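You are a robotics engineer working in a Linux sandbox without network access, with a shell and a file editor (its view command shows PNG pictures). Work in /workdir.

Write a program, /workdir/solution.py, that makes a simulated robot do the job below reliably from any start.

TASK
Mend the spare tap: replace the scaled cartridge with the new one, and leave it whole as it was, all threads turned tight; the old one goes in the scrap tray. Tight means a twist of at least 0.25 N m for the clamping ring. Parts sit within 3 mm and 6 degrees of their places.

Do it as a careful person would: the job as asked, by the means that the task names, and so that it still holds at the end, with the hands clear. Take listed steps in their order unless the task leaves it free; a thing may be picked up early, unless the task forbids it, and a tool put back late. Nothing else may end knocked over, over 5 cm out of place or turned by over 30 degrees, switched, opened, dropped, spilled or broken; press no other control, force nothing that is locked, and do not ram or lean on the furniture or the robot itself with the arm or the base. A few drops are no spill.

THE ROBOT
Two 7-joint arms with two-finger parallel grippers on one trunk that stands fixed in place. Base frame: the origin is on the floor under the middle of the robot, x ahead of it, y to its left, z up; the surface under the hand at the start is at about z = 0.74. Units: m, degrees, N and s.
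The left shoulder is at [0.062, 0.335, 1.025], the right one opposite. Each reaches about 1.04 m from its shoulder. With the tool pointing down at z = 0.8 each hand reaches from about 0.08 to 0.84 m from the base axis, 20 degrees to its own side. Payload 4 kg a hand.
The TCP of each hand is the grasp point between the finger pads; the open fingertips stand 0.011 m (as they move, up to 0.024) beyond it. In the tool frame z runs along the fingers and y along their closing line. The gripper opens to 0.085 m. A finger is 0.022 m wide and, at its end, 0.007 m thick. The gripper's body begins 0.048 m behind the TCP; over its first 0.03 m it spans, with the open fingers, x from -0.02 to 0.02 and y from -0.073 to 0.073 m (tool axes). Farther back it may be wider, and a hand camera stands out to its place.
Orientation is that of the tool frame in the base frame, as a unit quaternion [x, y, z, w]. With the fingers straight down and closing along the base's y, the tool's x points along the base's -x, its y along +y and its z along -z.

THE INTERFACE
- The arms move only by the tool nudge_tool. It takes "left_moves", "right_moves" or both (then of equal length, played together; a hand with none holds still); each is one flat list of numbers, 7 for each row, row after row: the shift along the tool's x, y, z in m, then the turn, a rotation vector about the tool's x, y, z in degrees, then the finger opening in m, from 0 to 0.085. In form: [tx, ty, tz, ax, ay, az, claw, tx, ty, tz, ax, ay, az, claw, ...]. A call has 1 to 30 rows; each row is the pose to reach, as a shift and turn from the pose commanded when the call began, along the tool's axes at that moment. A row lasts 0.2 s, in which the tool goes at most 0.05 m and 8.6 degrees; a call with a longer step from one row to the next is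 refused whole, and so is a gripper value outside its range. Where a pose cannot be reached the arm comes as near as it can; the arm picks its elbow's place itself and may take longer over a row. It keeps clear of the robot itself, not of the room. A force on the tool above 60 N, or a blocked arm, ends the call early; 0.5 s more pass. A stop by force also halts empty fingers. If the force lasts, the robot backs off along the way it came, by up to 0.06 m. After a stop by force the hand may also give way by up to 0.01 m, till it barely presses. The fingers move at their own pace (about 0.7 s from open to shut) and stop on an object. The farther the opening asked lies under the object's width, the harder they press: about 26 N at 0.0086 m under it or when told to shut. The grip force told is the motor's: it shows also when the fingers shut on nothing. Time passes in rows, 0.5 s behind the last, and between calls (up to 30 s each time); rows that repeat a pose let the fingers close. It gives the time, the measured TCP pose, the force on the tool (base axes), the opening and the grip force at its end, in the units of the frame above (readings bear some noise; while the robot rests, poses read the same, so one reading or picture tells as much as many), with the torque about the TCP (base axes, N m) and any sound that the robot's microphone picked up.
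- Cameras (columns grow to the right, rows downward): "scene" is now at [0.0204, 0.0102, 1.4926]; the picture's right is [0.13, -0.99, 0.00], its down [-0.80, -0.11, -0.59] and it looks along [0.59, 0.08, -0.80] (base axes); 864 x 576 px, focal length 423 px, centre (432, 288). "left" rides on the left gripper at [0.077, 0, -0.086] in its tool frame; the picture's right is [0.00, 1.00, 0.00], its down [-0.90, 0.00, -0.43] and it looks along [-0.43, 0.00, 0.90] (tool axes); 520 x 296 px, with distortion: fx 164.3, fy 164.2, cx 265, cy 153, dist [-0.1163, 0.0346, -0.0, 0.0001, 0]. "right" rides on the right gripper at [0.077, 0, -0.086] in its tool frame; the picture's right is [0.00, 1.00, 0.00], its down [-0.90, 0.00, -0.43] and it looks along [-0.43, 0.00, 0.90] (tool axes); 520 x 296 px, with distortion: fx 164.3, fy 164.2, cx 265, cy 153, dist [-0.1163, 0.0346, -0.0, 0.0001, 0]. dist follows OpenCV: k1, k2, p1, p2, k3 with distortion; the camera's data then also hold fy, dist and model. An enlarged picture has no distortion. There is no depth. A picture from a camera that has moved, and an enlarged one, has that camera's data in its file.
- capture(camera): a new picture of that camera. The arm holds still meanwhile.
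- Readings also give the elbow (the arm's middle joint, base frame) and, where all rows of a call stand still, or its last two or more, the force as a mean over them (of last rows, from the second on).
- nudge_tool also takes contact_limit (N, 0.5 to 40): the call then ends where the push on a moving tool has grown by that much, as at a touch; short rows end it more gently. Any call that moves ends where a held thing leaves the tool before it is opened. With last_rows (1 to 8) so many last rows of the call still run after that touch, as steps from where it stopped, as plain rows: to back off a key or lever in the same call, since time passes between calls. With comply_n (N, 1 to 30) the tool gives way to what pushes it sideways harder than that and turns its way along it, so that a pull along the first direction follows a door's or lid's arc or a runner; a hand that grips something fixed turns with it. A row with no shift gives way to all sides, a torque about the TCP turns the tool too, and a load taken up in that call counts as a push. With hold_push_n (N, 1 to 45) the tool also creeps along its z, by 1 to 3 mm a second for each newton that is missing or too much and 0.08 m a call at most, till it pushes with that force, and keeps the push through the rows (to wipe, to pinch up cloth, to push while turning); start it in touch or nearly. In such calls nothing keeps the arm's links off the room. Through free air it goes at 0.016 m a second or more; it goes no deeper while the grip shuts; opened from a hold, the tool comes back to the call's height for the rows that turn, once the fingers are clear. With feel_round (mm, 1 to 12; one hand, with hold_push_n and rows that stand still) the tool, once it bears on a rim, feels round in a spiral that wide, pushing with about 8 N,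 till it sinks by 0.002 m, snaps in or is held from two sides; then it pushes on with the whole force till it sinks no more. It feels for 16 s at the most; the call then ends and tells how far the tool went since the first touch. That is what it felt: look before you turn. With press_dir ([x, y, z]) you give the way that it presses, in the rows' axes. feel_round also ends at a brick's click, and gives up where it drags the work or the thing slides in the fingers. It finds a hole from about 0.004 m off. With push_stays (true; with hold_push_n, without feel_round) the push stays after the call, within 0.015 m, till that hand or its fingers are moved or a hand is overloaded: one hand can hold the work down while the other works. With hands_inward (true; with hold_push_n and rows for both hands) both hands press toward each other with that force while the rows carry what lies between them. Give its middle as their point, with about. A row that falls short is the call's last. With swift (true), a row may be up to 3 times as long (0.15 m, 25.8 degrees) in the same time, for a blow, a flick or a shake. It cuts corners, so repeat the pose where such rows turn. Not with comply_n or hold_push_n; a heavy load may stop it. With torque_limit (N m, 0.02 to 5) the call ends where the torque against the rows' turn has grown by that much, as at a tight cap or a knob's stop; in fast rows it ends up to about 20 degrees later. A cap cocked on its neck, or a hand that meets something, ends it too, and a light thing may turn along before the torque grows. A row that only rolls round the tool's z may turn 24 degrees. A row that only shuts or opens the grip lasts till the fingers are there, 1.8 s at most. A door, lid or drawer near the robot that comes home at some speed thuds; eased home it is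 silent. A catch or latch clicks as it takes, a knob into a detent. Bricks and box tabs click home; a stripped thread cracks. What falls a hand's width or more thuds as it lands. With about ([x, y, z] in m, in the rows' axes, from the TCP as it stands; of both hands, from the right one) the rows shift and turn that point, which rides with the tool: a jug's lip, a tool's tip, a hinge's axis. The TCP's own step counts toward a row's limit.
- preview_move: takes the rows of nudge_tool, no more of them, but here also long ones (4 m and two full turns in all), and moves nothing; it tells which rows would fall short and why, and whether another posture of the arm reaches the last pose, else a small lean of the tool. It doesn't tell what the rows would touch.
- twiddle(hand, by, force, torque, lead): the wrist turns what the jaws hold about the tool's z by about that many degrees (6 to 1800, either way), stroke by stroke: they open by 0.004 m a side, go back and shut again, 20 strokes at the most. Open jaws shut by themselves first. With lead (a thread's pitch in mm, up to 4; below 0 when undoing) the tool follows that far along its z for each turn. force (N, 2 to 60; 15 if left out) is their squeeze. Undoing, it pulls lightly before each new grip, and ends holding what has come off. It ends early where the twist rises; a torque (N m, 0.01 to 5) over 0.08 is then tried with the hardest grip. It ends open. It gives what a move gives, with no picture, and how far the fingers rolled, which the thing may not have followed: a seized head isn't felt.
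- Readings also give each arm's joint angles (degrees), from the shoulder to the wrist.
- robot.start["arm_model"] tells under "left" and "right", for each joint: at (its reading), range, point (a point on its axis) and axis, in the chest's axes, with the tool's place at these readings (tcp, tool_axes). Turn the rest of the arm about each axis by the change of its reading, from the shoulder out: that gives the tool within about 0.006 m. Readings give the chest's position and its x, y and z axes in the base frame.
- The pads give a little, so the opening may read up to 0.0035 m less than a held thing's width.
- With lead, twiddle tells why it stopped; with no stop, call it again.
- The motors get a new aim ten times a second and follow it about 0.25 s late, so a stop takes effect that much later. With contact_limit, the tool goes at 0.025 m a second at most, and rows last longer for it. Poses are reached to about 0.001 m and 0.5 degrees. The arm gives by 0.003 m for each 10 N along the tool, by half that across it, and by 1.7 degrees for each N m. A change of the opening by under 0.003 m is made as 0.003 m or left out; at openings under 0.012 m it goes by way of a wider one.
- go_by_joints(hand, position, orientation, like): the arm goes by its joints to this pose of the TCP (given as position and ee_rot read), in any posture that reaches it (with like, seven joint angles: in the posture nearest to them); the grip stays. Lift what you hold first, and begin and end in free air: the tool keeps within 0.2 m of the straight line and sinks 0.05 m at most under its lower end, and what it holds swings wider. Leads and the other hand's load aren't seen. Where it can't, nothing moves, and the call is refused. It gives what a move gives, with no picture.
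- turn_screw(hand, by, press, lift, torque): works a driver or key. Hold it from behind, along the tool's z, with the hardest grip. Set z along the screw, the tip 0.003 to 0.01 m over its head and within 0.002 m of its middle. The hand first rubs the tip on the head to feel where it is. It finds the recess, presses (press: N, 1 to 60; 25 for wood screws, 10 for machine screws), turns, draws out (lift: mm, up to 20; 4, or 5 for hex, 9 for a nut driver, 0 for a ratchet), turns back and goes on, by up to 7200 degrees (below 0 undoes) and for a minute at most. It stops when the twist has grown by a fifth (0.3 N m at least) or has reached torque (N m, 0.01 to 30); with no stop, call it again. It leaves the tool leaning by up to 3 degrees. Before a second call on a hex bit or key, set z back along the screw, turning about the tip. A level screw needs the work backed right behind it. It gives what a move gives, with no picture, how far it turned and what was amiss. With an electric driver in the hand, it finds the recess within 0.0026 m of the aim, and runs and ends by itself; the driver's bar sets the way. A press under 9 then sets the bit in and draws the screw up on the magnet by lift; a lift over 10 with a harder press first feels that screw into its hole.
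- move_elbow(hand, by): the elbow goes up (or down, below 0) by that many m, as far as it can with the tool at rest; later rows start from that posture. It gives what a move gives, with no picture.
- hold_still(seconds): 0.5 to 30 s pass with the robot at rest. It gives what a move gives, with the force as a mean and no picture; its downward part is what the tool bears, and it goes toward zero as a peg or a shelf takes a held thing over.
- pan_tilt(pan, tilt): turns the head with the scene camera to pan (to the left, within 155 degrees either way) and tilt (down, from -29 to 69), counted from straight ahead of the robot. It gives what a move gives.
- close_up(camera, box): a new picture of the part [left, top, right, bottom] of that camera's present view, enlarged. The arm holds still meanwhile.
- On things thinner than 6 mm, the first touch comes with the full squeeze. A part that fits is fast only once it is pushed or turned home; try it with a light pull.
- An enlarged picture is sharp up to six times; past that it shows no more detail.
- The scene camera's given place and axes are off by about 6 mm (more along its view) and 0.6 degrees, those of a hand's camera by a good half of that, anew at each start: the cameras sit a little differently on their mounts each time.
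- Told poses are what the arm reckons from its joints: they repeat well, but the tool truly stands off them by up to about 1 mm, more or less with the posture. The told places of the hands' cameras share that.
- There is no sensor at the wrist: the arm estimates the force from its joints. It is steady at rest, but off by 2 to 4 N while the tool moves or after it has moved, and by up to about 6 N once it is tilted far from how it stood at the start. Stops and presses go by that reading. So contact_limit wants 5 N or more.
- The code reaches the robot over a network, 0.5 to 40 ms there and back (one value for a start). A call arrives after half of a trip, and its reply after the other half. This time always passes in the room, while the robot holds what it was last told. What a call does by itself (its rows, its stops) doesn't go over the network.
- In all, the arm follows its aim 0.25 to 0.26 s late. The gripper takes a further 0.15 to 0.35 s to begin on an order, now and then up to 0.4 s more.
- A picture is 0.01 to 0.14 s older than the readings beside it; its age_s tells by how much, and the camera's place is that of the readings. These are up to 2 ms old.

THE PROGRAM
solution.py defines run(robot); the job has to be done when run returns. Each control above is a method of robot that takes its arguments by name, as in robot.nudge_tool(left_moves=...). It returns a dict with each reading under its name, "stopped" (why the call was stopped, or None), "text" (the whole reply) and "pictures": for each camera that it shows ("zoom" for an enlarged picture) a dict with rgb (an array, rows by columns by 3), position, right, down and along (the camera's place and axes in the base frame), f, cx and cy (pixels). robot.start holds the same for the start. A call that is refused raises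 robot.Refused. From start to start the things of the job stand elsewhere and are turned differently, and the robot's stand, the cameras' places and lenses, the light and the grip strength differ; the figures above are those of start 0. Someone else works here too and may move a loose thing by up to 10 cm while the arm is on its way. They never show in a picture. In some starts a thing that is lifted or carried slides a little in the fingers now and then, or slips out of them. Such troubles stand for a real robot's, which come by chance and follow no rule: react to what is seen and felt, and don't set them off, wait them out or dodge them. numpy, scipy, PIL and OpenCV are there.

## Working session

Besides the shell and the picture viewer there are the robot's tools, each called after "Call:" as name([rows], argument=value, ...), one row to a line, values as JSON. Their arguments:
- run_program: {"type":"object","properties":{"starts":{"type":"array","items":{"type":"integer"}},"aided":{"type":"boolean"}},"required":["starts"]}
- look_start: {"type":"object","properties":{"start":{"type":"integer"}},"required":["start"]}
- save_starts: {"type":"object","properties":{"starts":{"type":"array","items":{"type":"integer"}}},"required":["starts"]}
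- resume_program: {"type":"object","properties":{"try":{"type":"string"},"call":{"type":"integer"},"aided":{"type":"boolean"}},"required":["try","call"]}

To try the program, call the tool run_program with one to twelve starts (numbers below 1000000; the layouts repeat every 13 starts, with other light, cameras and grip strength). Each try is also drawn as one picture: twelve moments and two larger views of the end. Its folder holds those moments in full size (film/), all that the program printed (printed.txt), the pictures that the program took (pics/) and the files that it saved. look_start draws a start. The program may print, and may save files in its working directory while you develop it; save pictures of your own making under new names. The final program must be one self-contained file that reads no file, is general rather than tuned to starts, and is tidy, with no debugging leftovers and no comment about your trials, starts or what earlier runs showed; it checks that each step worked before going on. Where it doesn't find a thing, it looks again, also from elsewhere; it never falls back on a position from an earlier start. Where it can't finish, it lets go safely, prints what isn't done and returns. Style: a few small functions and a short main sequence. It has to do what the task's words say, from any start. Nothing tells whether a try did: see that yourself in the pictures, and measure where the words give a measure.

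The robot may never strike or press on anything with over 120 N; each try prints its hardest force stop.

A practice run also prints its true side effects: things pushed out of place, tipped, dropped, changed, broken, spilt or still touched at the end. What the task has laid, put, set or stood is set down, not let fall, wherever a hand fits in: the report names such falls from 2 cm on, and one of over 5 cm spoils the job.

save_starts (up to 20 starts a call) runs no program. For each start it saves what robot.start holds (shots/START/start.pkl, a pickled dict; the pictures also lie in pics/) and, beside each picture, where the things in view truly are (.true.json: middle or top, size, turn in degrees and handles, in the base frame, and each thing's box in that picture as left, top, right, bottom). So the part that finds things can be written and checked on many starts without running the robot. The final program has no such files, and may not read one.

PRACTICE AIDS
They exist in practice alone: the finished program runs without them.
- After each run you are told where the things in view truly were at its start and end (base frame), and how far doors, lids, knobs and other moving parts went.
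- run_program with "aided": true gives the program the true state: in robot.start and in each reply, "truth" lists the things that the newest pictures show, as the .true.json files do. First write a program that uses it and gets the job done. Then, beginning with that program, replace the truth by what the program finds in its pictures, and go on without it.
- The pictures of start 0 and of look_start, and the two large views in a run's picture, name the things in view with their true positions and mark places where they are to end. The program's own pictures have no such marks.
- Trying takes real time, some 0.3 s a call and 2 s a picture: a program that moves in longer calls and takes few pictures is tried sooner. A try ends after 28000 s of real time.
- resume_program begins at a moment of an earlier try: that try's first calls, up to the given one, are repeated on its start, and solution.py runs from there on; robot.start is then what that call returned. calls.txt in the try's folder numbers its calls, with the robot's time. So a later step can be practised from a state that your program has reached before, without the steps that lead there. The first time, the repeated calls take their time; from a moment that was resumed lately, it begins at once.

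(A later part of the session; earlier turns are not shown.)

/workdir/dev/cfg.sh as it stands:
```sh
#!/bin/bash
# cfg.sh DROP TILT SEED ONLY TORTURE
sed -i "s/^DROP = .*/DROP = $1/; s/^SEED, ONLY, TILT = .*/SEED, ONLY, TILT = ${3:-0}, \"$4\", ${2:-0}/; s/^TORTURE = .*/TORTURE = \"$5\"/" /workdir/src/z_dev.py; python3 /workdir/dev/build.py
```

```bash
cd /workdir; cat src/d_arm.py src/e_job.py
```

```text
# ------------------------------------------------------------------ an arm

WIDE, UPPER_ARM, FOREARM, WRIST = 0.085, 0.421, 0.315, 0.31


def fingertips(opening):
    """How far the fingertips stand beyond the TCP."""
    return np.interp(opening, [0.025, 0.045, 0.053, 0.07, WIDE], [0.0238, 0.022, 0.0208, 0.017, 0.011])


@functools.cache
def hand_shape(opening):
    """The hand's solids in the tool frame, the wrist and camera last, and points all over them."""
    half, tip = opening * 500, fingertips(opening) * 1000
    finger = (11, 7, tip - 38, tip), (11, 14, tip - 38, tip - 16), (14, 31, -48, tip - 38)
    solids = [box((-wide, wide), (side * half, side * (half + thick)), (start, end))
              for side in (-1, 1) for wide, thick, start, end in finger]
    solids += [box((-20, 20), (-half - 31, half + 31), (-78, -48)), lathe((45, -78), (55, -160), (55, -360), sides=24),
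               box((30, 102), (-62, 62), (-125, -80))]
    return solids, skin(solids)


def open_pads():
    """The plates and rubber pads of the wide open fingers, in the tool frame."""
    profile = [(-11, -25), (11, -25), (11, 8.5), (7.4, 12.1), (-7.4, 12.1), (-11, 8.5)]
    edges = [(k + i, k + (i + 1) % 6) for k in (0, 6) for i in range(6)] + [(0, 6), (1, 7)]
    return [Solid(np.array([(x, side * y, z) for y in faces for x, z in profile]) / 1000, edges)
            for side in (-1, 1) for faces in ((42.4, 43.8), (43.8, 48.7))]


class Arm:
    """One arm. Its heading is the direction in which its camera stands out.
    part: what it holds; hold: that part's pose in the tool frame; stand: the attitude in which to set it down."""

    def __init__(self, job, side):
        self.job, self.side, self.sign = job, side, 1 if side == "left" else -1
        self.shoulder = np.array([0.06, 0.33 * self.sign, 1.025])
        self.lens = job.reply["pictures"][side]
        self.mount, self.mount_error = inv(self.pose) @ camera_pose(self.lens), np.eye(4)
        self.opening = WIDE
        self.part = self.hold = self.held_width = self.stand = None

    def read(self, name):
        return self.job.reply[f"{self.side}_{name}"]

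    @property
    def pose(self):
        return pose(self.read("position"), tilt=Rotation.from_quat(self.read("ee_rot")).as_rotvec(degrees=True))

    @property
    def wrist(self):
        """The last joint's angle, counted as a roll about the tool's z."""
        return self.read("joint angles")[6] * self.sign

    @property
    def span(self):
        """The fingers' opening as read, to the mm."""
        return round(max(self.read("width"), 0), 3)

    def stretch(self, place):
        """From the shoulder to the wrist, with the hand pointing down at a place."""
        return place + (0, 0, WRIST) - self.shoulder

    def over(self, place, heading=None):
        """The hand pointing down at a place, by default with the wrist at ease."""
        x, y, _ = place - self.shoulder
        return pose(place, np.degrees(np.arctan2(y, x)) - 60 * self.sign if heading is None else heading) @ FLIP

    def wrist_angles(self, m):
        """The last three joints' angles at a pose with the elbow up, or None out of reach."""
        x, y, z = reach = apply(m, np.array([0, 0, -WRIST])) - self.shoulder
        length = norm(reach)
        if not 0.25 < length < 0.728 or np.hypot(x, y) < 0.2 or y * self.sign < -0.53:
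            return None
        dip = np.arccos((FOREARM ** 2 + length ** 2 - UPPER_ARM ** 2) / (2 * FOREARM * length))
        forearm = Rotation.from_euler("ZY", [np.arctan2(y, x), np.arccos(z / length) + dip])
        swing, bend, twist = (forearm.inv() * Rotation.from_matrix(m[:3, :3])).as_euler("ZYZ", degrees=True)
        return swing, bend, wrap(twist + 180)

    def strain(self, m):
        """How far from ease the wrist is at a pose; infinite if it should not go there."""
        swing, bend, twist = self.wrist_angles(m) or (0, 0, 0)
        allowed = abs(swing) < 100 and 20 < bend < 114 and abs(twist) < 150
        return abs(twist - 60 * self.sign) + abs(swing) if allowed else np.inf

    def straightens(self, m):
        """Whether the hand comes in line with the forearm at a pose, so that the wrist may flip over."""
        swing, bend, _ = self.wrist_angles(m) or (0, 90, 0)
        return bend < 18 or abs(swing) > 105

    def unwind(self):
        """Rise well above everything and go by the joints to the posture of the start."""
        self.move(up(max(0, 1.1 - self.pose[2, 3])) @ self.pose)
        start = {name: self.job.robot.start[f"{self.side}_{name}"] for name in ("position", "ee_rot", "joint angles")}
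        with contextlib.suppress(self.job.robot.Refused):
            self.job.reply = self.job.robot.go_by_joints(hand=self.side, position=[*start["position"][:2], 1.15],
                                                         orientation=start["ee_rot"], like=start["joint angles"])
        log_move(self, self.pose, {"unwind": 1})  #dev
        self.check_hold()

    def raise_elbow(self):
        """Long turns of the hand drag the elbow sideways; bring it back up."""
        across = np.cross((0, 0, 1), apply(self.pose, np.array([0, 0, -WRIST])) - self.shoulder)
        if abs((self.read("elbow") - self.shoulder) @ across) > 0.08 * norm(across):
            self.job.reply = self.job.robot.move_elbow(hand=self.side, by=0.3)
            log_move(self, self.pose, {"elbow": 1})  #dev
            self.check_hold()

    def path(self, goal, step):
        """Poses from here to the goal, rolling the way that the wrist allows."""
        start = self.pose
        change = inv(start) @ goal
        turn = Rotation.from_matrix(change[:3, :3])
        roll = np.degrees(2 * np.arctan2(*turn.as_quat()[2:]))
        swing = (turn * Rotation.from_euler("z", -roll, degrees=True)).as_rotvec(degrees=True)
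        angles = self.wrist_angles(goal)
        wanted = 0 if abs(wrap(roll)) < 20 else (angles[2] if angles else 0) - self.wrist
        roll = wanted + wrap(roll - wanted)
        count = 1 + int(max(norm(change[:3, 3]) / step, np.hypot(roll, norm(swing)) / 8))
        return [start @ pose(change[:3, 3] * s, roll * s, swing * s) for s in np.linspace(0, 1, count + 1)]

    def follow(self, poses, **options):
        """Go from the first pose through the others. Tells whether something stopped the arm."""
        for first in range(0, len(poses) - 1, 30):
            rows = [inv(poses[first]) @ m for m in poses[first + 1:first + 31]]
            moves = [float(v) for m in rows for v in
                     (*m[:3, 3], *Rotation.from_matrix(m[:3, :3]).as_rotvec(degrees=True), self.opening)]
            self.job.reply = self.job.robot.nudge_tool(**{f"{self.side}_moves": moves}, **options)
            self.job.snapped |= "heard: snap" in self.job.reply["text"]
            log_move(self, poses[-1], options)  #dev
            self.check_hold()
            if self.job.reply["stopped"]:
                return True
        return False

    def check_hold(self):
        """Keep track of the held part, and notice when it is gone."""
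        if self.part:
            part, self.part.pose = self.part, self.pose @ self.hold
            if self.read("width") < 0.004 or "left the tool" in (self.job.reply["stopped"] or ""):
                part.lost = True
                self.grip(self.held_width + 0.02)
                raise Mishap(f"the {part.name} slipped out of the hand")

    def move(self, goal, step=0.025, **options):
        return self.follow(self.path(goal, step), **options)

    def feel(self, goal, force=6):
        """Move slowly. Tells whether the hand touched something on the way."""
        return self.move(goal, 0.004, contact_limit=force)

    def line_up(self, goal):
        """Come down to the goal in steps, each of which makes up for the last one's error."""
        for height in (0.008, 0.003, 0):
            self.move(up(height) @ goal)

    def roll(self, angle, step=22, **options):
        """Turn about the tool's z alone; clockwise, seen from above, when pointing down."""
        count = 1 + int(abs(angle) / step)
        return self.follow([pose(heading=a) for a in np.linspace(0, angle, count + 1)], **options)

    def stay(self, rows=1, **options):
        return self.follow([np.eye(4)] * (rows + 1), **options)

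    def grip(self, opening):
        self.opening, self.part = min(round(opening, 3), WIDE), None
        self.stay()

    def let_go(self):
        """Open the fingers and lift them clear."""
        self.grip(self.read("width") + 0.02)
        self.move(self.pose @ up(-0.045))

    def look(self, points, margin=0.0):
        """An enlarged picture of these points and a level margin round them, once the arm has settled."""
        self.job.reply = self.job.robot.hold_still(seconds=0.5)
        self.check_hold()
        seen = apply(inv(self.pose @ self.mount), (points[:, None] + grid(*[(-margin, margin)] * 2)).reshape(-1, 3))
        rays = seen[:, :2] / np.maximum(seen[:, 2:], 0.03)
        squares = (rays ** 2).sum(1, keepdims=True).clip(0, 2)
        bend = 1 + self.lens["dist"][0] * squares + self.lens["dist"][1] * squares ** 2
        at = rays * bend * self.lens["f"] + (self.lens["cx"], self.lens["cy"])
        picture = Picture(self.job.close_up(self.side, at, self.lens), self.mount_error)
        picture.hand = moved(self.pose, hand_shape(self.span)[0][:-2])
        picture.holder = self.pose, self.read('width')  #dev
        return picture

    def learn_camera(self):
        """Learn how the hand's camera truly sits from how it sees the open fingers."""
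        pads = open_pads()
        picture = self.look(apply(self.pose, np.concatenate([pad.corners for pad in pads])))
        match, m = fit([picture], pads, [self.pose @ up(z) for z in (-0.008, -0.004, 0, 0.004, 0.008)], 0.009, ON_MOUNT)
        log_pads(self, picture, pads, match, m)  #dev
        if match < 0.4:
            raise Mishap(f"the {self.side} hand's fingers were not seen")
        self.mount_error = self.mount_error @ inv(picture.camera) @ self.pose @ inv(m) @ picture.camera


# ------------------------------------------------------------------ what is known of the bench

class Job:
    """arm: the arm that works on the tap; busy: the arm that is over the bench; fitted: the parts on the tap, with
    their poses in its frame; taken, missed: spots at which setting down, and hand poses at which picking up, failed."""

    def __init__(self, robot):
        self.robot, self.reply = robot, robot.start
        self.arms = [Arm(self, "left"), Arm(self, "right")]
        self.arm = self.busy = None
        self.table, self.snapped = 0.74, False
        self.taken, self.missed = [], []
        self.bench = self.first_view = None
        self.board, self.tap, self.tray, self.leaflet = board(), tap(), tray(), leaflet()
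        self.lever, self.shroud, self.ring = lever(), shroud(), ring()
        self.old, self.new = cartridge("scaled cartridge", "tan"), cartridge("new cartridge", "blue")
        self.parts = [self.lever, self.shroud, self.ring, self.old, self.new]
        self.things = [self.board, self.tap, self.tray, self.leaflet, *self.parts]
        self.fitted = {part: up(part.seat) for part in (self.old, self.ring, self.shroud, self.lever)}

    def close_up(self, camera, pixels, whole):
        """An enlarged picture of the box round these pixels of a camera's whole picture."""
        size = np.array(whole["rgb"].shape[1::-1])
        low = np.clip(pixels.min(0) - 8, 0, size - 50)
        high = np.clip(pixels.max(0) + 8, low + 50, size)
        return self.robot.close_up(camera=camera, box=[int(v) for v in (*low, *high)])["pictures"]["zoom"]

    def shape(self, thing):
        """A thing's solids; the tap's include the parts fitted to it."""
        parts = self.fitted.items() if thing is self.tap else ()
        return thing.solids + [s for part, m in parts for s in moved(m, part.solids)]

    def note(self, thing, m):
        thing.pose, thing.lost = m, False
        for part, seat in self.fitted.items() if thing is self.tap else ():
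            part.pose, part.lost = m @ seat, False

    def others(self, thing):
        return [t for t in self.things if t is not thing and not t.lost]

    def obstacles(self, without, above):
        """Points on all other things, as far as they rise above a height."""
        points = np.concatenate([apply(t.pose, t.skin) for t in self.others(without)] + [np.full((1, 3), 9)])
        return cKDTree(points[points[:, 2] > above])

    def floor_under(self, places, without=None):
        """The height of the surface under each place."""
        heights = np.full(len(places), self.table)
        for thing in (self.board, self.tray, self.tap):
            if thing is not without and not thing.lost:
                deck, local = thing.solids[0].corners, apply(inv(thing.pose), places)
                over = ((local > deck.min(0)) & (local < deck.max(0)))[:, :2].all(1)
                heights[over] = thing.pose[2, 3] + deck[:, 2].max()
        return heights

    def floors(self, place, doubt, without=None):
        """The heights of the surfaces that may lie under a place."""
        return sorted(set(self.floor_under(place + grid((-doubt, 0, doubt), (-doubt, 0, doubt)), without)))

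    def stands_free(self, part, m):
        """Whether the part is upright in this pose, with no step or other thing near enough to prop it up."""
        points = apply(m, part.skin)
        return tilt_of(m) < 3 and np.ptp(self.floor_under(points)) == 0 and \
            clearance(self.obstacles(part, m[2, 3] + 0.004), points) > 0.012

    def in_tray(self, part):
        return (abs(apply(inv(self.tray.pose), part.place())) < (0.045, 0.055, 0.05)).all()

    def on_axis(self, part):
        """Whether the part is in or on top of the tap."""
        return gap(part.pose, self.tap.pose) < 0.02 and part.pose[2, 3] > self.tap.pose[2, 3] + 0.07


def clearance(obstacles, points):
    """How far the points keep from the obstacles, up to 5 cm."""
    return min(obstacles.query(points, distance_upper_bound=0.05)[0].min(), 0.05)


def arc(job, arm, goal):
    """Poses from here to the goal, raised as far as the things in the way demand."""
    obstacles = job.obstacles(arm.part, job.table + 0.015)
    load = apply(arm.hold, arm.part.skin) if arm.part else hand_shape(arm.opening)[1]
    body = np.concatenate([hand_shape(arm.span)[1], load])
    line, needed = arm.path(goal, 0.025), []
    for m in line:
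        points = apply(m, body)
        rise = max(0, job.table + 0.03 - points[:, 2].min())
        while clearance(obstacles, points + (0, 0, rise)) < 0.012 or rise < 0.2 and arm.straightens(up(rise) @ m):
            rise += 0.005
        needed.append(m[2, 3] + rise)
    ridge = np.minimum(np.maximum.accumulate(needed), np.maximum.accumulate(needed[::-1])[::-1])
    ridge, poses = maximum_filter1d(ridge, 5), line[:1]
    for m, height in zip([line[0], *line, line[-1]], [ridge[0], *ridge, needed[-1]]):
        climb = height - poses[-1][2, 3]
        poses += [up(h - m[2, 3]) @ m for h in np.linspace(height - climb, height, 2 + int(abs(climb) / 0.025))[1:]]
    return poses


def travel(job, arm, goal):
    """Go to the goal, or as near above it as is clear. The other arm makes way first."""
    if job.busy not in (arm, None):
        rest(job, job.busy)
    job.busy, poses = arm, arc(job, arm, goal)
    inject(job, arm, poses)  #dev
    if arm.follow(poses):
        raise Mishap("the arm met something on its way")
    arm.raise_elbow()
    if norm(arm.pose[:3, 3] - poses[-1][:3, 3]) > 0.006:
        arm.move(poses[-1])
    if norm(arm.pose[:3, 3] - poses[-1][:3, 3]) > 0.015:
        arm.unwind()
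        raise OutOfReach("the arm did not get there")


def rest(job, arm):
    travel(job, arm, arm.over(arm.shoulder + (0.3, 0, 0.06)))
    job.busy = None
```

```bash
cd /workdir/dev && ./cfg.sh 0 0 0 "" ""
```

```text
1681 lines
```

Call:
run_program(starts=[53018,53024,2009], aided=true)

```text
start 53018: the program ran to its end; ended at 512 s after 294 calls; force stops 0; side effects: none; picture: runs/037_start53018/film.png
truly, at the start (base frame, m): new cartridge middle [0.402, -0.01, 0.759], turned 101.0 degrees; domed shroud middle [0.593, 0.06, 0.878], turned 0.0 degrees; mixer lever middle [0.593, 0.027, 0.905], turned 0.0 degrees; tap scrap top [0.558, 0.23, 0.752], turned -90.0 degrees; spare tap middle [0.593, 0.027, 0.812], turned 0.0 degrees; scrap tray middle [0.558, 0.23, 0.76], turned -90.0 degrees
truly, at the end (base frame, m): new cartridge middle [0.593, 0.059, 0.875], turned 0.0 degrees; domed shroud middle [0.593, 0.06, 0.878], turned 1.0 degrees; mixer lever middle [0.593, 0.027, 0.905], turned 0.0 degrees; scaled cartridge middle [0.559, 0.228, 0.787], turned 0.0 degrees; tap scrap top [0.558, 0.23, 0.752], turned -90.0 degrees; scrap tray middle [0.558, 0.23, 0.76], turned -90.0 degrees
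The tap is mended.
 294  511.7 END real 457

start 53024: the program ran to its end; ended at 114 s after 57 calls; force stops 12, the hardest at 100 N; side effects: tap stock was pushed out of place; tap old is still touched; picture: runs/037_start53024/film.png
truly, at the start (base frame, m): new cartridge middle [0.491, 0.001, 0.783], turned -35.0 degrees; domed shroud middle [0.593, 0.11, 0.878], turned 0.0 degrees; mixer lever middle [0.593, 0.077, 0.905], turned 0.0 degrees; tap scrap top [0.558, 0.28, 0.752], turned -90.0 degrees; spare tap middle [0.593, 0.076, 0.812], turned 0.0 degrees; red work board middle [0.613, 0.085, 0.744], turned -90.0 degrees; scrap tray middle [0.558, 0.28, 0.76], turned -90.0 degrees
truly, at the end (base frame, m): new cartridge middle [0.491, 0.001, 0.783], turned -35.0 degrees; clamping ring middle [0.424, 0.211, 0.885], turned 0.0 degrees; domed shroud middle [0.423, 0.21, 0.89], turned 0.0 degrees; mixer lever middle [0.374, 0.104, 0.753], turned 55.0 degrees; scaled cartridge middle [0.424, 0.21, 0.886], turned 0.0 degrees; tap scrap top [0.52, 0.311, 0.753], turned -104.0 degrees; spare tap middle [0.428, 0.188, 0.818], turned 0.0 degrees; scrap tray middle [0.52, 0.311, 0.761], turned -104.0 degrees; red work board middle [0.613, 0.085, 0.744], turned -90.0 degrees
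Trying again: the arm met something on its way.
  46   91.3 MISHAP the arm met something on its way
Trying again: the arm met something on its way.
  47   93.5 MISHAP the arm met something on its way
Trying again: the arm met something on its way.
  48   95.7 MISHAP the arm met something on its way
Trying again: the arm met something on its way.
  49   97.8 MISHAP the arm met something on its way
Trying again: the arm met something on its way.
  50   99.9 MISHAP the arm met something on its way
Trying again: the arm met something on its way.
  51  102.0 MISHAP the arm met something on its way
Stopped: it went wrong too often. Not done: pull off the shroud; undo the clamping ring; lay the ring aside; put the scaled cartridge in the tray; put in the new cartridge; screw the ring tight; press on the shroud; press on the lever; check the tap.
Trying again: the arm met something on its way.
  52  104.0 MISHAP the arm met something on its way
Trying again: the arm met something on its way.
  53  106.1 MISHAP the arm met something on its way
Trying again: the arm met something on its way.
  54  108.1 MISHAP the arm met something on its way
Trying again: the arm met something on its way.
  55  110.2 MISHAP the arm met something on its way
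Trying again: the arm met something on its way.
  56  112.2 MISHAP the arm met something on its way
Trying again: the arm met something on its way.
  57  114.2 MISHAP the arm met something on its way
The hand could not be cleared: it went wrong too often.
  57  114.2 END real 115

start 2009: the program ran to its end; ended at 601 s after 328 calls; force stops 0; side effects: none; picture: runs/037_start2009/film.png
truly, at the start (base frame, m): new cartridge middle [0.543, -0.159, 0.783], turned 144.0 degrees; domed shroud middle [0.643, 0.01, 0.878], turned 0.0 degrees; mixer lever middle [0.643, -0.023, 0.905], turned 0.0 degrees; tap scrap top [0.608, 0.18, 0.752], turned -90.0 degrees; scrap tray middle [0.608, 0.18, 0.76], turned -90.0 degrees
truly, at the end (base frame, m): new cartridge middle [0.642, 0.01, 0.875], turned 0.0 degrees; domed shroud middle [0.642, 0.011, 0.878], turned 2.0 degrees; mixer lever middle [0.642, -0.022, 0.905], turned -1.0 degrees; scaled cartridge middle [0.606, 0.18, 0.787], turned 1.0 degrees; tap scrap top [0.608, 0.181, 0.752], turned -90.0 degrees; scrap tray middle [0.608, 0.181, 0.76], turned -90.0 degrees
Trying again: the clamping ring slipped out of the hand.
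  93  182.7 MISHAP the clamping ring slipped out of the hand
Trying again: the new cartridge slipped out of the hand.
 172  332.9 MISHAP the new cartridge slipped out of the hand
The tap is mended.
 328  601.1 END real 534
```

View /workdir/runs/037_start53024/film.png

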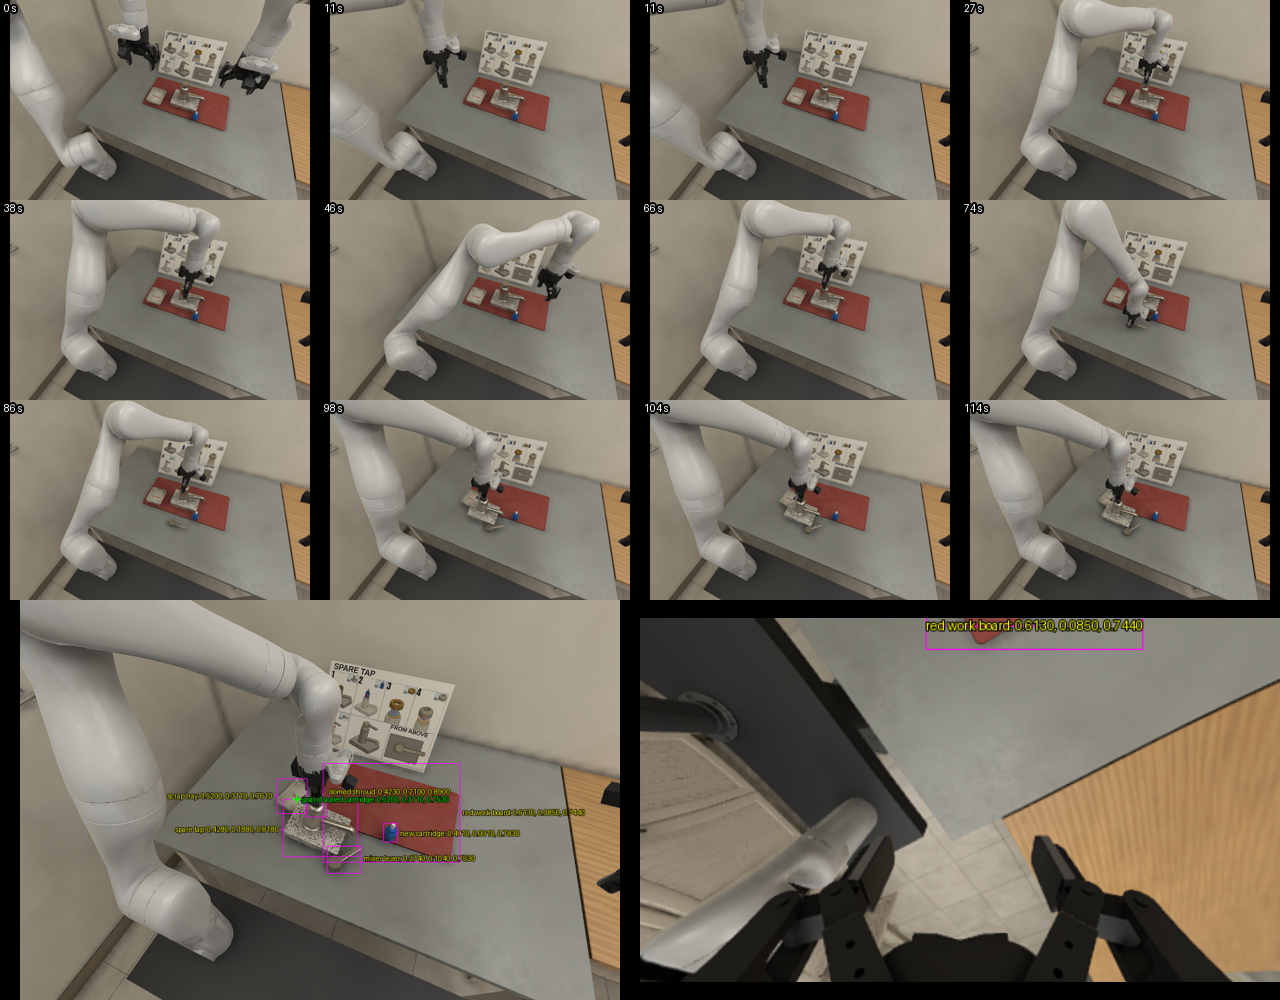

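```bash
cd /workdir/dev; W=260 ./lg.sh 037 53024 0 50; cat ../src/z_dev.py
```

```text
 0 0.0 STEP survey real 0
 1 4.6 l p=[0.3595 0.3301 1.0848] h=-60.1 tilt=0.2 err=[-0.5 0.1 -0.2] F=[-1.2, 0.6, 1.5] Tz=-0.15 w=0.0853 wr=52 q56=8,81 
 3 5.6 FIT 0 PADS left match=0.74 shift [ 5.38 2. -0.2 ] turn [-0.18 0.04 0.04]
 4 10.1 r p=[ 0.3596 -0.3306 1.0846] h=60.0 tilt=0.2 err=[-0.4 -0.6 -0.4] F=[-0.9, 0.1, 0.2] Tz=-0.13 w=0.0853 wr=-61 q56=-0,80 
 6 11.1 FIT 1 PADS right match=0.74 shift [ 2.29 -1.75 -0.66] turn [ 0.01 -0.01 -0.01]
 8 11.1 FIT 2 tap match=0.60 col=0.97 p=[0.5944 0.0991 0.748 ] h=-90.7 tilt=0.0 
 8 11.1 FIT 3 scrap tray match=0.67 col=0.96 p=[0.5609 0.2698 0.748 ] h=-90.8 tilt=0.0 TRUE [0.558, 0.28, 0.76] yaw -90.0 tilt 0 err=[ 2.9 -10.2 0. ]
 8 11.1 STEP measure_tap real 14
 9 21.3 l p=[0.5961 0.0994 0.9778] h=-83.2 tilt=0.2 err=[1.7 0.3 1. ] F=[-0.6, 0.5, 0.7] Tz=-0.02 w=0.0 wr=37 q56=40,88 
 10 23.4 l p=[0.5953 0.0996 0.9779] h=-83.2 tilt=0.2 err=[0. 0. 0.] F=[0.4, 0.9, -0.2] Tz=-0.02 w=0.0 wr=53 q56=11,80 {'elbow': 1} ['left hand out of reach, approached as far as the arm can: row 1']
 12 24.4 FIT 4 tap match=0.56 col=1.00 p=[0.5941 0.1116 0.748 ] h=-90.1 tilt=0.0 TRUE [0.593, 0.076, 0.812] yaw 0.0 tilt 0 err=[1. 2.6 0. ]
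 13 25.5 l p=[0.594 0.111 0.9574] h=-82.5 tilt=0.1 err=[-0.1 -0.6 0.6] F=[-0.1, -0.3, -1.4] Tz=0.06 w=0.0 wr=53 q56=11,76 
 14 27.2 l p=[0.5945 0.1114 0.9425] h=-82.5 tilt=0.2 err=[ 0.4 -0.2 15.7] F=[-2.0, 0.4, 1.2] Tz=0.05 w=0.0 wr=53 q56=12,74 {'cl': 6} ['row 6 (left hand): touchs asked; the commanded p']
 14 27.2 rise 0.0007 tcp z 0.9425
 15 28.3 l p=[0.5945 0.1114 0.9427] h=-82.0 tilt=0.1 err= F=[-2.3, -0.3, 1.1] Tz=0.02 w=0.02 wr=52 q56=12,74 
 16 29.2 l p=[0.5939 0.1117 0.9877] h=-82.0 tilt=0.3 err=[-0.5 0.4 0. ] F=[-0.4, 0.4, -0.2] Tz=-0.14 w=0.02 wr=53 q56=11,81 
 16 29.2 STEP lay_ready new real 25
 17 33.2 l p=[0.361 0.3308 1.0864] h=-60.4 tilt=0.1 err=[1. 0.8 1.4] F=[-1.2, -0.4, 0.0] Tz=-0.03 w=0.02 wr=61 q56=-0,81 
 19 38.4 l p=[0.4963 0.0822 0.9738] h=-89.6 tilt=0.4 err=[ 0.7 0.5 -1.9] F=[-1.4, 0.2, 1.1] Tz=0.04 w=0.0853 wr=50 q56=12,71 
 22 42.1 l p=[ 0.4451 -0.0817 0.9756] h=-120.3 tilt=0.3 err=[-0.2 0.7 -0.1] F=[-0.5, 0.1, 1.0] Tz=0.02 w=0.0853 wr=61 q56=18,79 
 25 45.8 l p=[ 0.546 -0.0826 0.9759] h=-59.7 tilt=0.2 err=[ 0.1 -0.2 0.2] F=[-3.0, 0.1, 1.0] Tz=0.05 w=0.0853 wr=15 q56=10,89 
 27 46.8 FIT 5 new match=0.53 col=0.84 p=[0.4935 0.003 0.7487] h=58.3 tilt=0.0 TRUE [0.491, 0.001, 0.783] yaw -35.0 tilt 0 err=[2.5 2.5 1.2]
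 27 46.8 FIT 6 new match=0.55 col=0.85 p=[0.4939 0.0037 0.7481] h=57.3 tilt=0.9 TRUE [0.491, 0.001, 0.783] yaw -35.0 tilt 0 err=[2.7 2.7 0.4]
 27 46.8 FIT 7 new match=0.11 col=0.11 p=[ 0.4826 -0.0089 0.7661] h=-131.8 tilt=90.0 TRUE [0.491, 0.001, 0.783] yaw -35.0 tilt 0 err=[ 10.4 12.2 -15.4]
 27 46.8 FIT 8 new match=0.24 col=0.85 p=[0.5013 0.0207 0.7489] h=65.4 tilt=28.0 TRUE [0.491, 0.001, 0.783] yaw -35.0 tilt 0 err=[ 6.8 9.8 -5.8]
 27 46.8 FIT 9 new match=0.29 col=0.85 p=[0.4992 0.0124 0.7481] h=67.4 tilt=16.0 TRUE [0.491, 0.001, 0.783] yaw -35.0 tilt 0 err=[ 5.5 7.2 -2.4]
 27 46.8 FOUND new views 3 at [0.4956 0.0047 0.7657] match 0.61 [0.4943 0.0042 0.7842] tilt 0 TRUE [0.491, 0.001, 0.783] tilt 0
 27 46.8 STEP take_off lever real 46
 28 60.4 l p=[0.5939 0.1118 0.9565] h=-90.2 tilt=0.3 err=[-0.2 0.2 0.2] F=[-0.3, -1.4, 2.3] Tz=0.01 w=0.0645 wr=59 q56=14,76 
 30 61.4 FIT 10 tap match=0.59 col=0.99 p=[0.5944 0.1112 0.7487] h=-90.4 tilt=0.0 TRUE [0.593, 0.076, 0.812] yaw 0.0 tilt 0 err=[1.2 2.2 0.7]
 31 62.5 l p=[0.5947 0.1115 0.9512] h=-90.2 tilt=0.2 err=[ 0.3 0.3 -0.1] F=[-0.4, -1.9, 0.8] Tz=-0.01 w=0.0645 wr=59 q56=14,76 
 32 64.8 l p=[0.5947 0.1111 0.9158] h=-90.6 tilt=0.3 err=[ 0.3 -0.1 -0.5] F=[-2.2, 1.1, 2.7] Tz=0.17 w=0.0645 wr=59 q56=15,71 {'cl': 8} 
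 33 66.4 l p=[0.5946 0.1111 0.9162] h=-90.6 tilt=0.2 err= F=[-1.6, 0.2, 2.0] Tz=0.17 w=0.0439 wr=59 q56=15,71 
 34 67.7 l p=[0.5943 0.1109 0.9362] h=-90.6 tilt=0.2 err=[-0.3 -0.2 0. ] F=[-1.2, 0.2, -1.8] Tz=0.03 w=0.0439 wr=59 q56=15,73 ['heard: pop']
 35 71.3 l p=[0.4114 0.1176 0.7942] h=-90.1 tilt=0.0 err=[ 0.4 -0.4 -0. ] F=[-0.4, 0.1, 0.2] Tz=0.05 w=0.0439 wr=41 q56=19,34 
 36 73.8 l p=[0.4103 0.1186 0.7636] h=-90.1 tilt=0.3 err=[-0.7 0.6 7.4] F=[-1.5, 0.0, 2.1] Tz=0.02 w=0.0439 wr=40 q56=21,30 {'cl': 6} ['row 10 (left hand): touchs asked; the commanded ']
 36 73.8 set down lever high -0.0006
 37 75.1 l p=[0.4105 0.1177 0.7638] h=-90.1 tilt=0.3 err= F=[-1.9, 0.0, 1.8] Tz=0.08 w=0.0645 wr=40 q56=21,30 
 38 76.0 l p=[0.4101 0.118 0.8091] h=-90.1 tilt=0.1 err=[-0.6 0.4 0.3] F=[-0.1, 0.0, -0.4] Tz=-0.05 w=0.0645 wr=42 q56=18,36 
 38 76.0 STEP take_off shroud real 64
 39 79.9 l p=[0.5953 0.1102 0.9252] h=-90.6 tilt=0.3 err=[ 0.9 -1. -1.8] F=[0.0, -0.8, 1.7] Tz=0.1 w=0.0733 wr=58 q56=15,73 
 41 80.9 FIT 11 tap match=0.56 col=0.99 p=[0.5944 0.1109 0.7487] h=-89.6 tilt=0.0 TRUE [0.593, 0.076, 0.812] yaw 0.0 tilt 0 err=[1.6 1.9 0.7]
 42 82.0 l p=[0.5946 0.1104 0.922 ] h=-89.6 tilt=0.1 err=[ 0.2 -0.5 -0. ] F=[-1.0, 0.4, 0.8] Tz=0.05 w=0.0733 wr=58 q56=15,72 
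 43 84.3 l p=[0.5941 0.1117 0.8871] h=-89.6 tilt=0.2 err=[-0.3 0.8 0.1] F=[-0.6, -0.4, 1.5] Tz=0.02 w=0.0733 wr=57 q56=16,67 {'cl': 8} 
 44 85.9 l p=[0.5943 0.1113 0.8869] h=-89.6 tilt=0.1 err= F=[-0.5, -0.2, 1.3] Tz=0.05 w=0.0528 wr=57 q56=16,67 
 45 88.2 l p=[0.5941 0.1096 0.917 ] h=-89.7 tilt=0.4 err=[-0.2 -1.7 10.1] F=[-2.2, 1.1, 12.3] Tz=0.02 w=0.0091 wr=57 q56=15,70 ['heard: pop']
 46 91.3 l p=[0.5106 0.1521 0.9305] h=-90.1 tilt=3.1 err=[ 98.5 -56.4 136. ] F=[-1.9, 1.1, -18.1] Tz=0.02 w=0.0091 wr=57 q56=14,58 ['stops so far: 1, the hardest at 88 N', 'row 11 (left hand): the force on the tool passed its limit at 88 N (the readings are fr
 46 91.3 MISHAP the arm met something on its way
 47 93.5 l p=[0.4718 0.1671 0.9306] h=-90.7 tilt=6.9 err=[ 59.7 -41.4 136.1] F=[-1.7, 1.5, -18.8] Tz=-0.04 w=0.0091 wr=57 q56=13,49 ['stops so far: 2, the hardest at 88 N', 'row 8 (left hand): the force on the tool passed its limit at 70 N (the readings are fr
 47 93.5 MISHAP the arm met something on its way
 48 95.7 l p=[0.4521 0.179 0.9297] h=-90.5 tilt=6.8 err=[ 40. -29.5 135.2] F=[-3.0, 1.7, -15.8] Tz=-0.05 w=0.0091 wr=57 q56=13,48 ['stops so far: 3, the hardest at 88 N', 'row 8 (left hand): the force on the tool passed its limit at 82 N (the readings are from
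 48 95.7 MISHAP the arm met something on its way
 49 97.8 l p=[0.4449 0.1851 0.9294] h=-90.3 tilt=5.9 err=[ 32.8 -23.4 134.9] F=[-3.9, 0.6, -15.6] Tz=0.03 w=0.0091 wr=58 q56=12,48 ['stops so far: 4, the hardest at 97 N', 'row 8 (left hand): the force on the tool passed its limit at 97 N (the readings are fro
 49 97.8 MISHAP the arm met something on its way
 50 99.9 l p=[0.4393 0.1897 0.929 ] h=-90.2 tilt=6.1 err=[ 27.2 -18.8 134.5] F=[-3.1, 0.6, -17.2] Tz=0.03 w=0.0091 wr=57 q56=12,48 ['stops so far: 5, the hardest at 100 N', 'row 8 (left hand): the force on the tool passed its limit at 100 N (the readings are f
 50 99.9 MISHAP the arm met something on its way


# ---- development logging
import time, pickle, traceback
np.set_printoptions(precision=4, suppress=True, linewidth=170)
LOG, FITS, STATE = [], [], {"truth": {}, "t": 0, "calls": 0, "t0": time.time(), "pic": 0}
NAMES = {"lever": "mixer lever", "shroud": "domed shroud", "tap": "spare tap"}
def log(text, loud=False):
    line = f"{STATE['calls']:4d} {STATE['t']:6.1f} {text}"
    with open("log.txt", "a") as f: f.write(line + "\n")
    if loud: print(line)
class Spy:
    def __init__(s, robot): s._r = robot
    def __getattr__(s, name):
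        a = getattr(s._r, name)
        if name in ("start", "Refused"): return a
        def call(**kw):
            r = a(**kw); STATE["calls"] += 1; STATE["t"] = r.get("time", STATE["t"])
            if "pictures" in r and r["pictures"]:
                STATE["pic"] = STATE["calls"] + 1
                STATE["truth"] = {t["name"]: t for t in r.get("truth", [])}
            return r
        return call
def log_move(arm, goal, options):
    r = arm.job.reply; m = arm.pose
    extra = [l[:100] for l in r["text"].split("\n") if not l.startswith(("left_", "right_", "chest", "head", "time")) and "joints allow" not in l]
    err = (m[:3, 3] - goal[:3, 3]) * 1000 if goal[2, 3] > 0.1 else ""
    log(f"   {arm.side[0]} p={m[:3, 3]} h={heading_of(m):.1f} tilt={180 - tilt_of(m):.1f} err={err if isinstance(err, str) else err.round(1)} F={arm.read('wrist_force')} Tz={arm.read('wrist_torque')[2]} w={arm.read('width')} wr={arm.wrist:.0f} q56={arm.read('joint angles')[4]:.0f},{arm.read('joint angles')[5]:.0f} {options or ''} {extra or ''}")
def log_fit(job, pictures, thing, match, m, share, args=None):
    picture = pictures[-1]
    t = STATE["truth"].get(NAMES.get(thing.name, thing.name)); text = ""
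    if t and "centre" in t:
        solids = thing.solids
        pts = apply(m, np.concatenate([s.corners for s in solids])); mid = (pts.min(0) + pts.max(0)) / 2
        if thing.name == "tap": mid = apply(m, np.array([0.033, 0, 0.064]))
        text = f"TRUE {t['centre']} yaw {t.get('yaw')} tilt {t.get('tilt')} err={((mid - t['centre']) * 1000).round(1)}"
    log(f"FIT {len(FITS)} {thing.name} match={match:.2f} col={share:.2f} p={m[:3, 3]} h={heading_of(m):.1f} tilt={tilt_of(m):.1f} {text}")
    if thing.name == "tap": log("TRUTH " + "; ".join(f"{n[:7]} {v.get('centre')} y{v.get('yaw')} t{v.get('tilt')}" for n, v in STATE["truth"].items() if n in ("clamping ring", "new cartridge")))
    pts, *_ = picture.outline(job.shape(thing), m)
    FITS.append(dict(name=thing.name, match=match, pose=m, camera=picture.camera, call=picture.call, told=picture.told, all=STATE["truth"], px=picture.pixels(pts).astype(np.complex64), truth=t,
                     fitted={p.name: s for p, s in job.fitted.items()}, hands=[(a.pose, a.read("width"), a.part and a.part.name) for a in job.arms]))
    FITS[-1].update(views=[(p.call, p.camera, p.pixels(p.outline(job.shape(thing), m)[0]).astype(np.complex64), p.holder) for p in pictures], things={t.name: t.pose for t in job.things if not t.lost})
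    with open("fits.pkl", "ab") as f: pickle.dump(FITS[-1:], f)
    FITS[-1] = dict(match=match, pose=m, name=thing.name)
def log_pads(arm, picture, pads, match, m):
    d = inv(arm.pose) @ m
    log(f"FIT {len(FITS)} PADS {arm.side} match={match:.2f} shift {(d[:3, 3] * 1000).round(2)} turn {Rotation.from_matrix(d[:3, :3]).as_rotvec(degrees=True).round(2)}")
    FITS.append(dict(name="pads", match=match, pose=m, camera=picture.camera, call=picture.call, told=picture.told, px=picture.pixels(picture.outline(pads, m)[0]), hands=[(arm.pose, 0.085, None)], args=None, fitted={}))
    with open("fits.pkl", "ab") as f: pickle.dump(FITS[-1:], f)
def log_lug(job, pictures, thing, m, lug):
    log(f"LUG {[round(float(np.mean([p.colour(thing.colour, apply(m @ pose(heading=h), lug)).mean() for p in pictures])), 2) for h in range(0, 360, 90)]} heading {heading_of(m):.1f} TRUE {STATE['truth'].get(thing.name, {}).get('yaw')}-90")
def log_find(job, pictures, thing, place, found):
    t = STATE["truth"].get(NAMES.get(thing.name, thing.name)); m = found[1]
    log(f"FOUND {thing.name} views {len(pictures)} at {place} match {found[0]:.2f} " + ("" if m is None else f"{apply(m, thing.middle)} tilt {tilt_of(m):.0f}") + (f" TRUE {t['centre']} tilt {t.get('tilt')}" if t else ""))
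    with open("finds.pkl", "ab") as f: pickle.dump([dict(name=thing.name, place=place, found=found, truth=t, all=STATE["truth"], call=STATE["calls"], views=[(p.call, p.camera, None, p.holder) for p in pictures],
        fitted={p.name: s for p, s in job.fitted.items()}, things={t.name: t.pose for t in job.things if not t.lost})], f)
def log_hold(arm, m):
    d = inv(arm.pose) @ m @ inv(arm.hold); new = inv(arm.pose) @ m
    log(f"HOLD {arm.part.name} shift {((new[:3, 3] - arm.hold[:3, 3]) * 1000).round(1)} turn {Rotation.from_matrix(d[:3, :3]).as_rotvec(degrees=True).round(1)} now {(new[:3, 3] * 1000).round(1)}")
def log_step(job, step):
    log(f"STEP {step[0].__name__} {step[1].name if len(step) > 1 else ''} real {time.time() - STATE['t0']:.0f}")
def log_mishap(job, mishap):
    log(f"MISHAP {mishap}", True)
def log_end(job):
    log(f"END real {time.time() - STATE['t0']:.0f}", True)
def log_changes(job, before, now, change):
    im = (np.exp(now) - 20).clip(0, 255).astype(np.uint8)[..., ::-1].copy(); im[..., 2][change > 0] = 255
    cv2.imwrite(f"change_{STATE['calls']}.jpg", im)
DROP = 0
def inject(job, arm, poses):
    """practice only: open the fingers on the way, to practise finding and righting a fallen part"""
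    if "rng" not in STATE:
        STATE["rng"], STATE["dropped"] = np.random.default_rng(int(job.robot.start["pictures"]["scene"]["rgb"].sum()) + SEED), []
    rng = STATE["rng"]
    if not arm.part or len(poses) < 8 or arm.part.name in STATE["dropped"] or rng.random() >= DROP or (ONLY and ONLY not in arm.part.name): return
    STATE["dropped"].append(arm.part.name)
    k = min(int(rng.integers(2, 8)), len(poses) - 3); held, part = arm.opening, arm.part
    poses = list(poses[:k + 4])
    if rng.random() < TILT:
        poses = poses[:k + 1]; top = up(0.04) @ poses[-1]; a = rng.uniform(0, 2 * np.pi); t = rng.uniform(30, 60)
        poses += [up(0.02) @ poses[-1]] + [changed(top, np.array([0, 0, 0, s * np.cos(a), s * np.sin(a), 0])) for s in np.linspace(0, t, 10)]
        k = len(poses); poses += [poses[-1]] * 4
    rows = [inv(poses[0]) @ m for m in poses[1:]]
    moves = [float(v) for i, m in enumerate(rows) for v in (*m[:3, 3], *Rotation.from_matrix(m[:3, :3]).as_rotvec(degrees=True), 0.0 if i < k - 1 else arm.held_width + 0.012)]
    job.reply = job.robot.nudge_tool(**{f"{arm.side}_moves": moves})
    part.pose, part.lost = arm.pose @ arm.hold, True
    arm.grip(arm.held_width + 0.02)
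    raise Mishap(f"INJECTED drop of the {part.name}")
SEED, ONLY, TILT = 0, "", 0

TORTURE = ""
def true_now(job, part):
    job.robot.capture(camera="scene"); t = STATE["truth"].get(NAMES.get(part.name, part.name), {})
    return f"{t.get('centre')} yaw {t.get('yaw')} tilt {t.get('tilt')}"
def drop(job, part, rng):
    arm = job.arm
    if part is job.ring and part in job.fitted: unscrew(job, part)
    if not arm.part: pick(job, part, *lay_ready(job, part))
    if part in job.fitted: del job.fitted[part]; arm.move(up(0.02) @ arm.pose, 0.006)
    a = rng.uniform(np.pi * 0.45, np.pi * 1.55); way = np.array([np.cos(a), np.sin(a), 0]); r = rng.uniform(0.0, 0.11)
    top = job.tap.pose[:3, 3] + (0, 0, 0.185 if part not in (job.old, job.new) else 0.145)
    start = pose(top + way * (r - 0.025), heading_of(part.pose)) @ inv(arm.hold)
    if arm.strain(start) == np.inf: start = arm.over(start[:3, 3])
    travel(job, arm, start)
    speed = rng.uniform(0.008, 0.025); tilt = rng.normal(0, 3, 3) * (1, 1, 0) * (rng.random() < 0.6)
    rows = [inv(arm.pose) @ changed(arm.pose, np.array([*(way * speed * k * 1000), *(tilt.clip(-5, 5) * k)])) for k in range(1, 5)]
    moves = [float(v) for i, m in enumerate(rows) for v in (*m[:3, 3], *Rotation.from_matrix(m[:3, :3]).as_rotvec(degrees=True), arm.held_width + 0.012)]
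    job.reply = job.robot.nudge_tool(**{f"{arm.side}_moves": moves})
    part.pose, part.lost = arm.pose @ arm.hold, True
    arm.grip(arm.held_width + 0.02)
def torture(job):
    rng = np.random.default_rng(int(job.robot.start["pictures"]["scene"]["rgb"].sum()) + SEED)
    attempt(job, survey); attempt(job, measure_tap); attempt(job, lay_ready, job.new, job.tap.pose)
    for part, count in zip(job.parts, TORTURE):
        try:
            for n in range(int(count)):
                attempt(job, drop, part, rng); rest(job, job.arm); t0 = STATE["t"]
                log(f"DROPPED {part.name} {true_now(job, part)}", True)
                attempt(job, lay_ready, part)
                log(f"READY {part.name} after {STATE['t'] - t0:.0f} s at {part.place()} tilt {tilt_of(part.pose):.0f}; true {true_now(job, part)}", True)
            if part is job.ring: attempt(job, unscrew, part)
            if part is job.old: attempt(job, scrap, part)
            elif part is not job.new:
                if not job.arm.part and not job.on_axis(part): attempt(job, lambda job: pick(job, part, *lay_ready(job, part)))
                attempt(job, take_off, part)
        except Stuck as reason:
            log(f"FAILED {part.name}: {reason}; true {true_now(job, part)}", True)
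            if job.busy: job.busy.let_go()
            break
    log_end(job)
```

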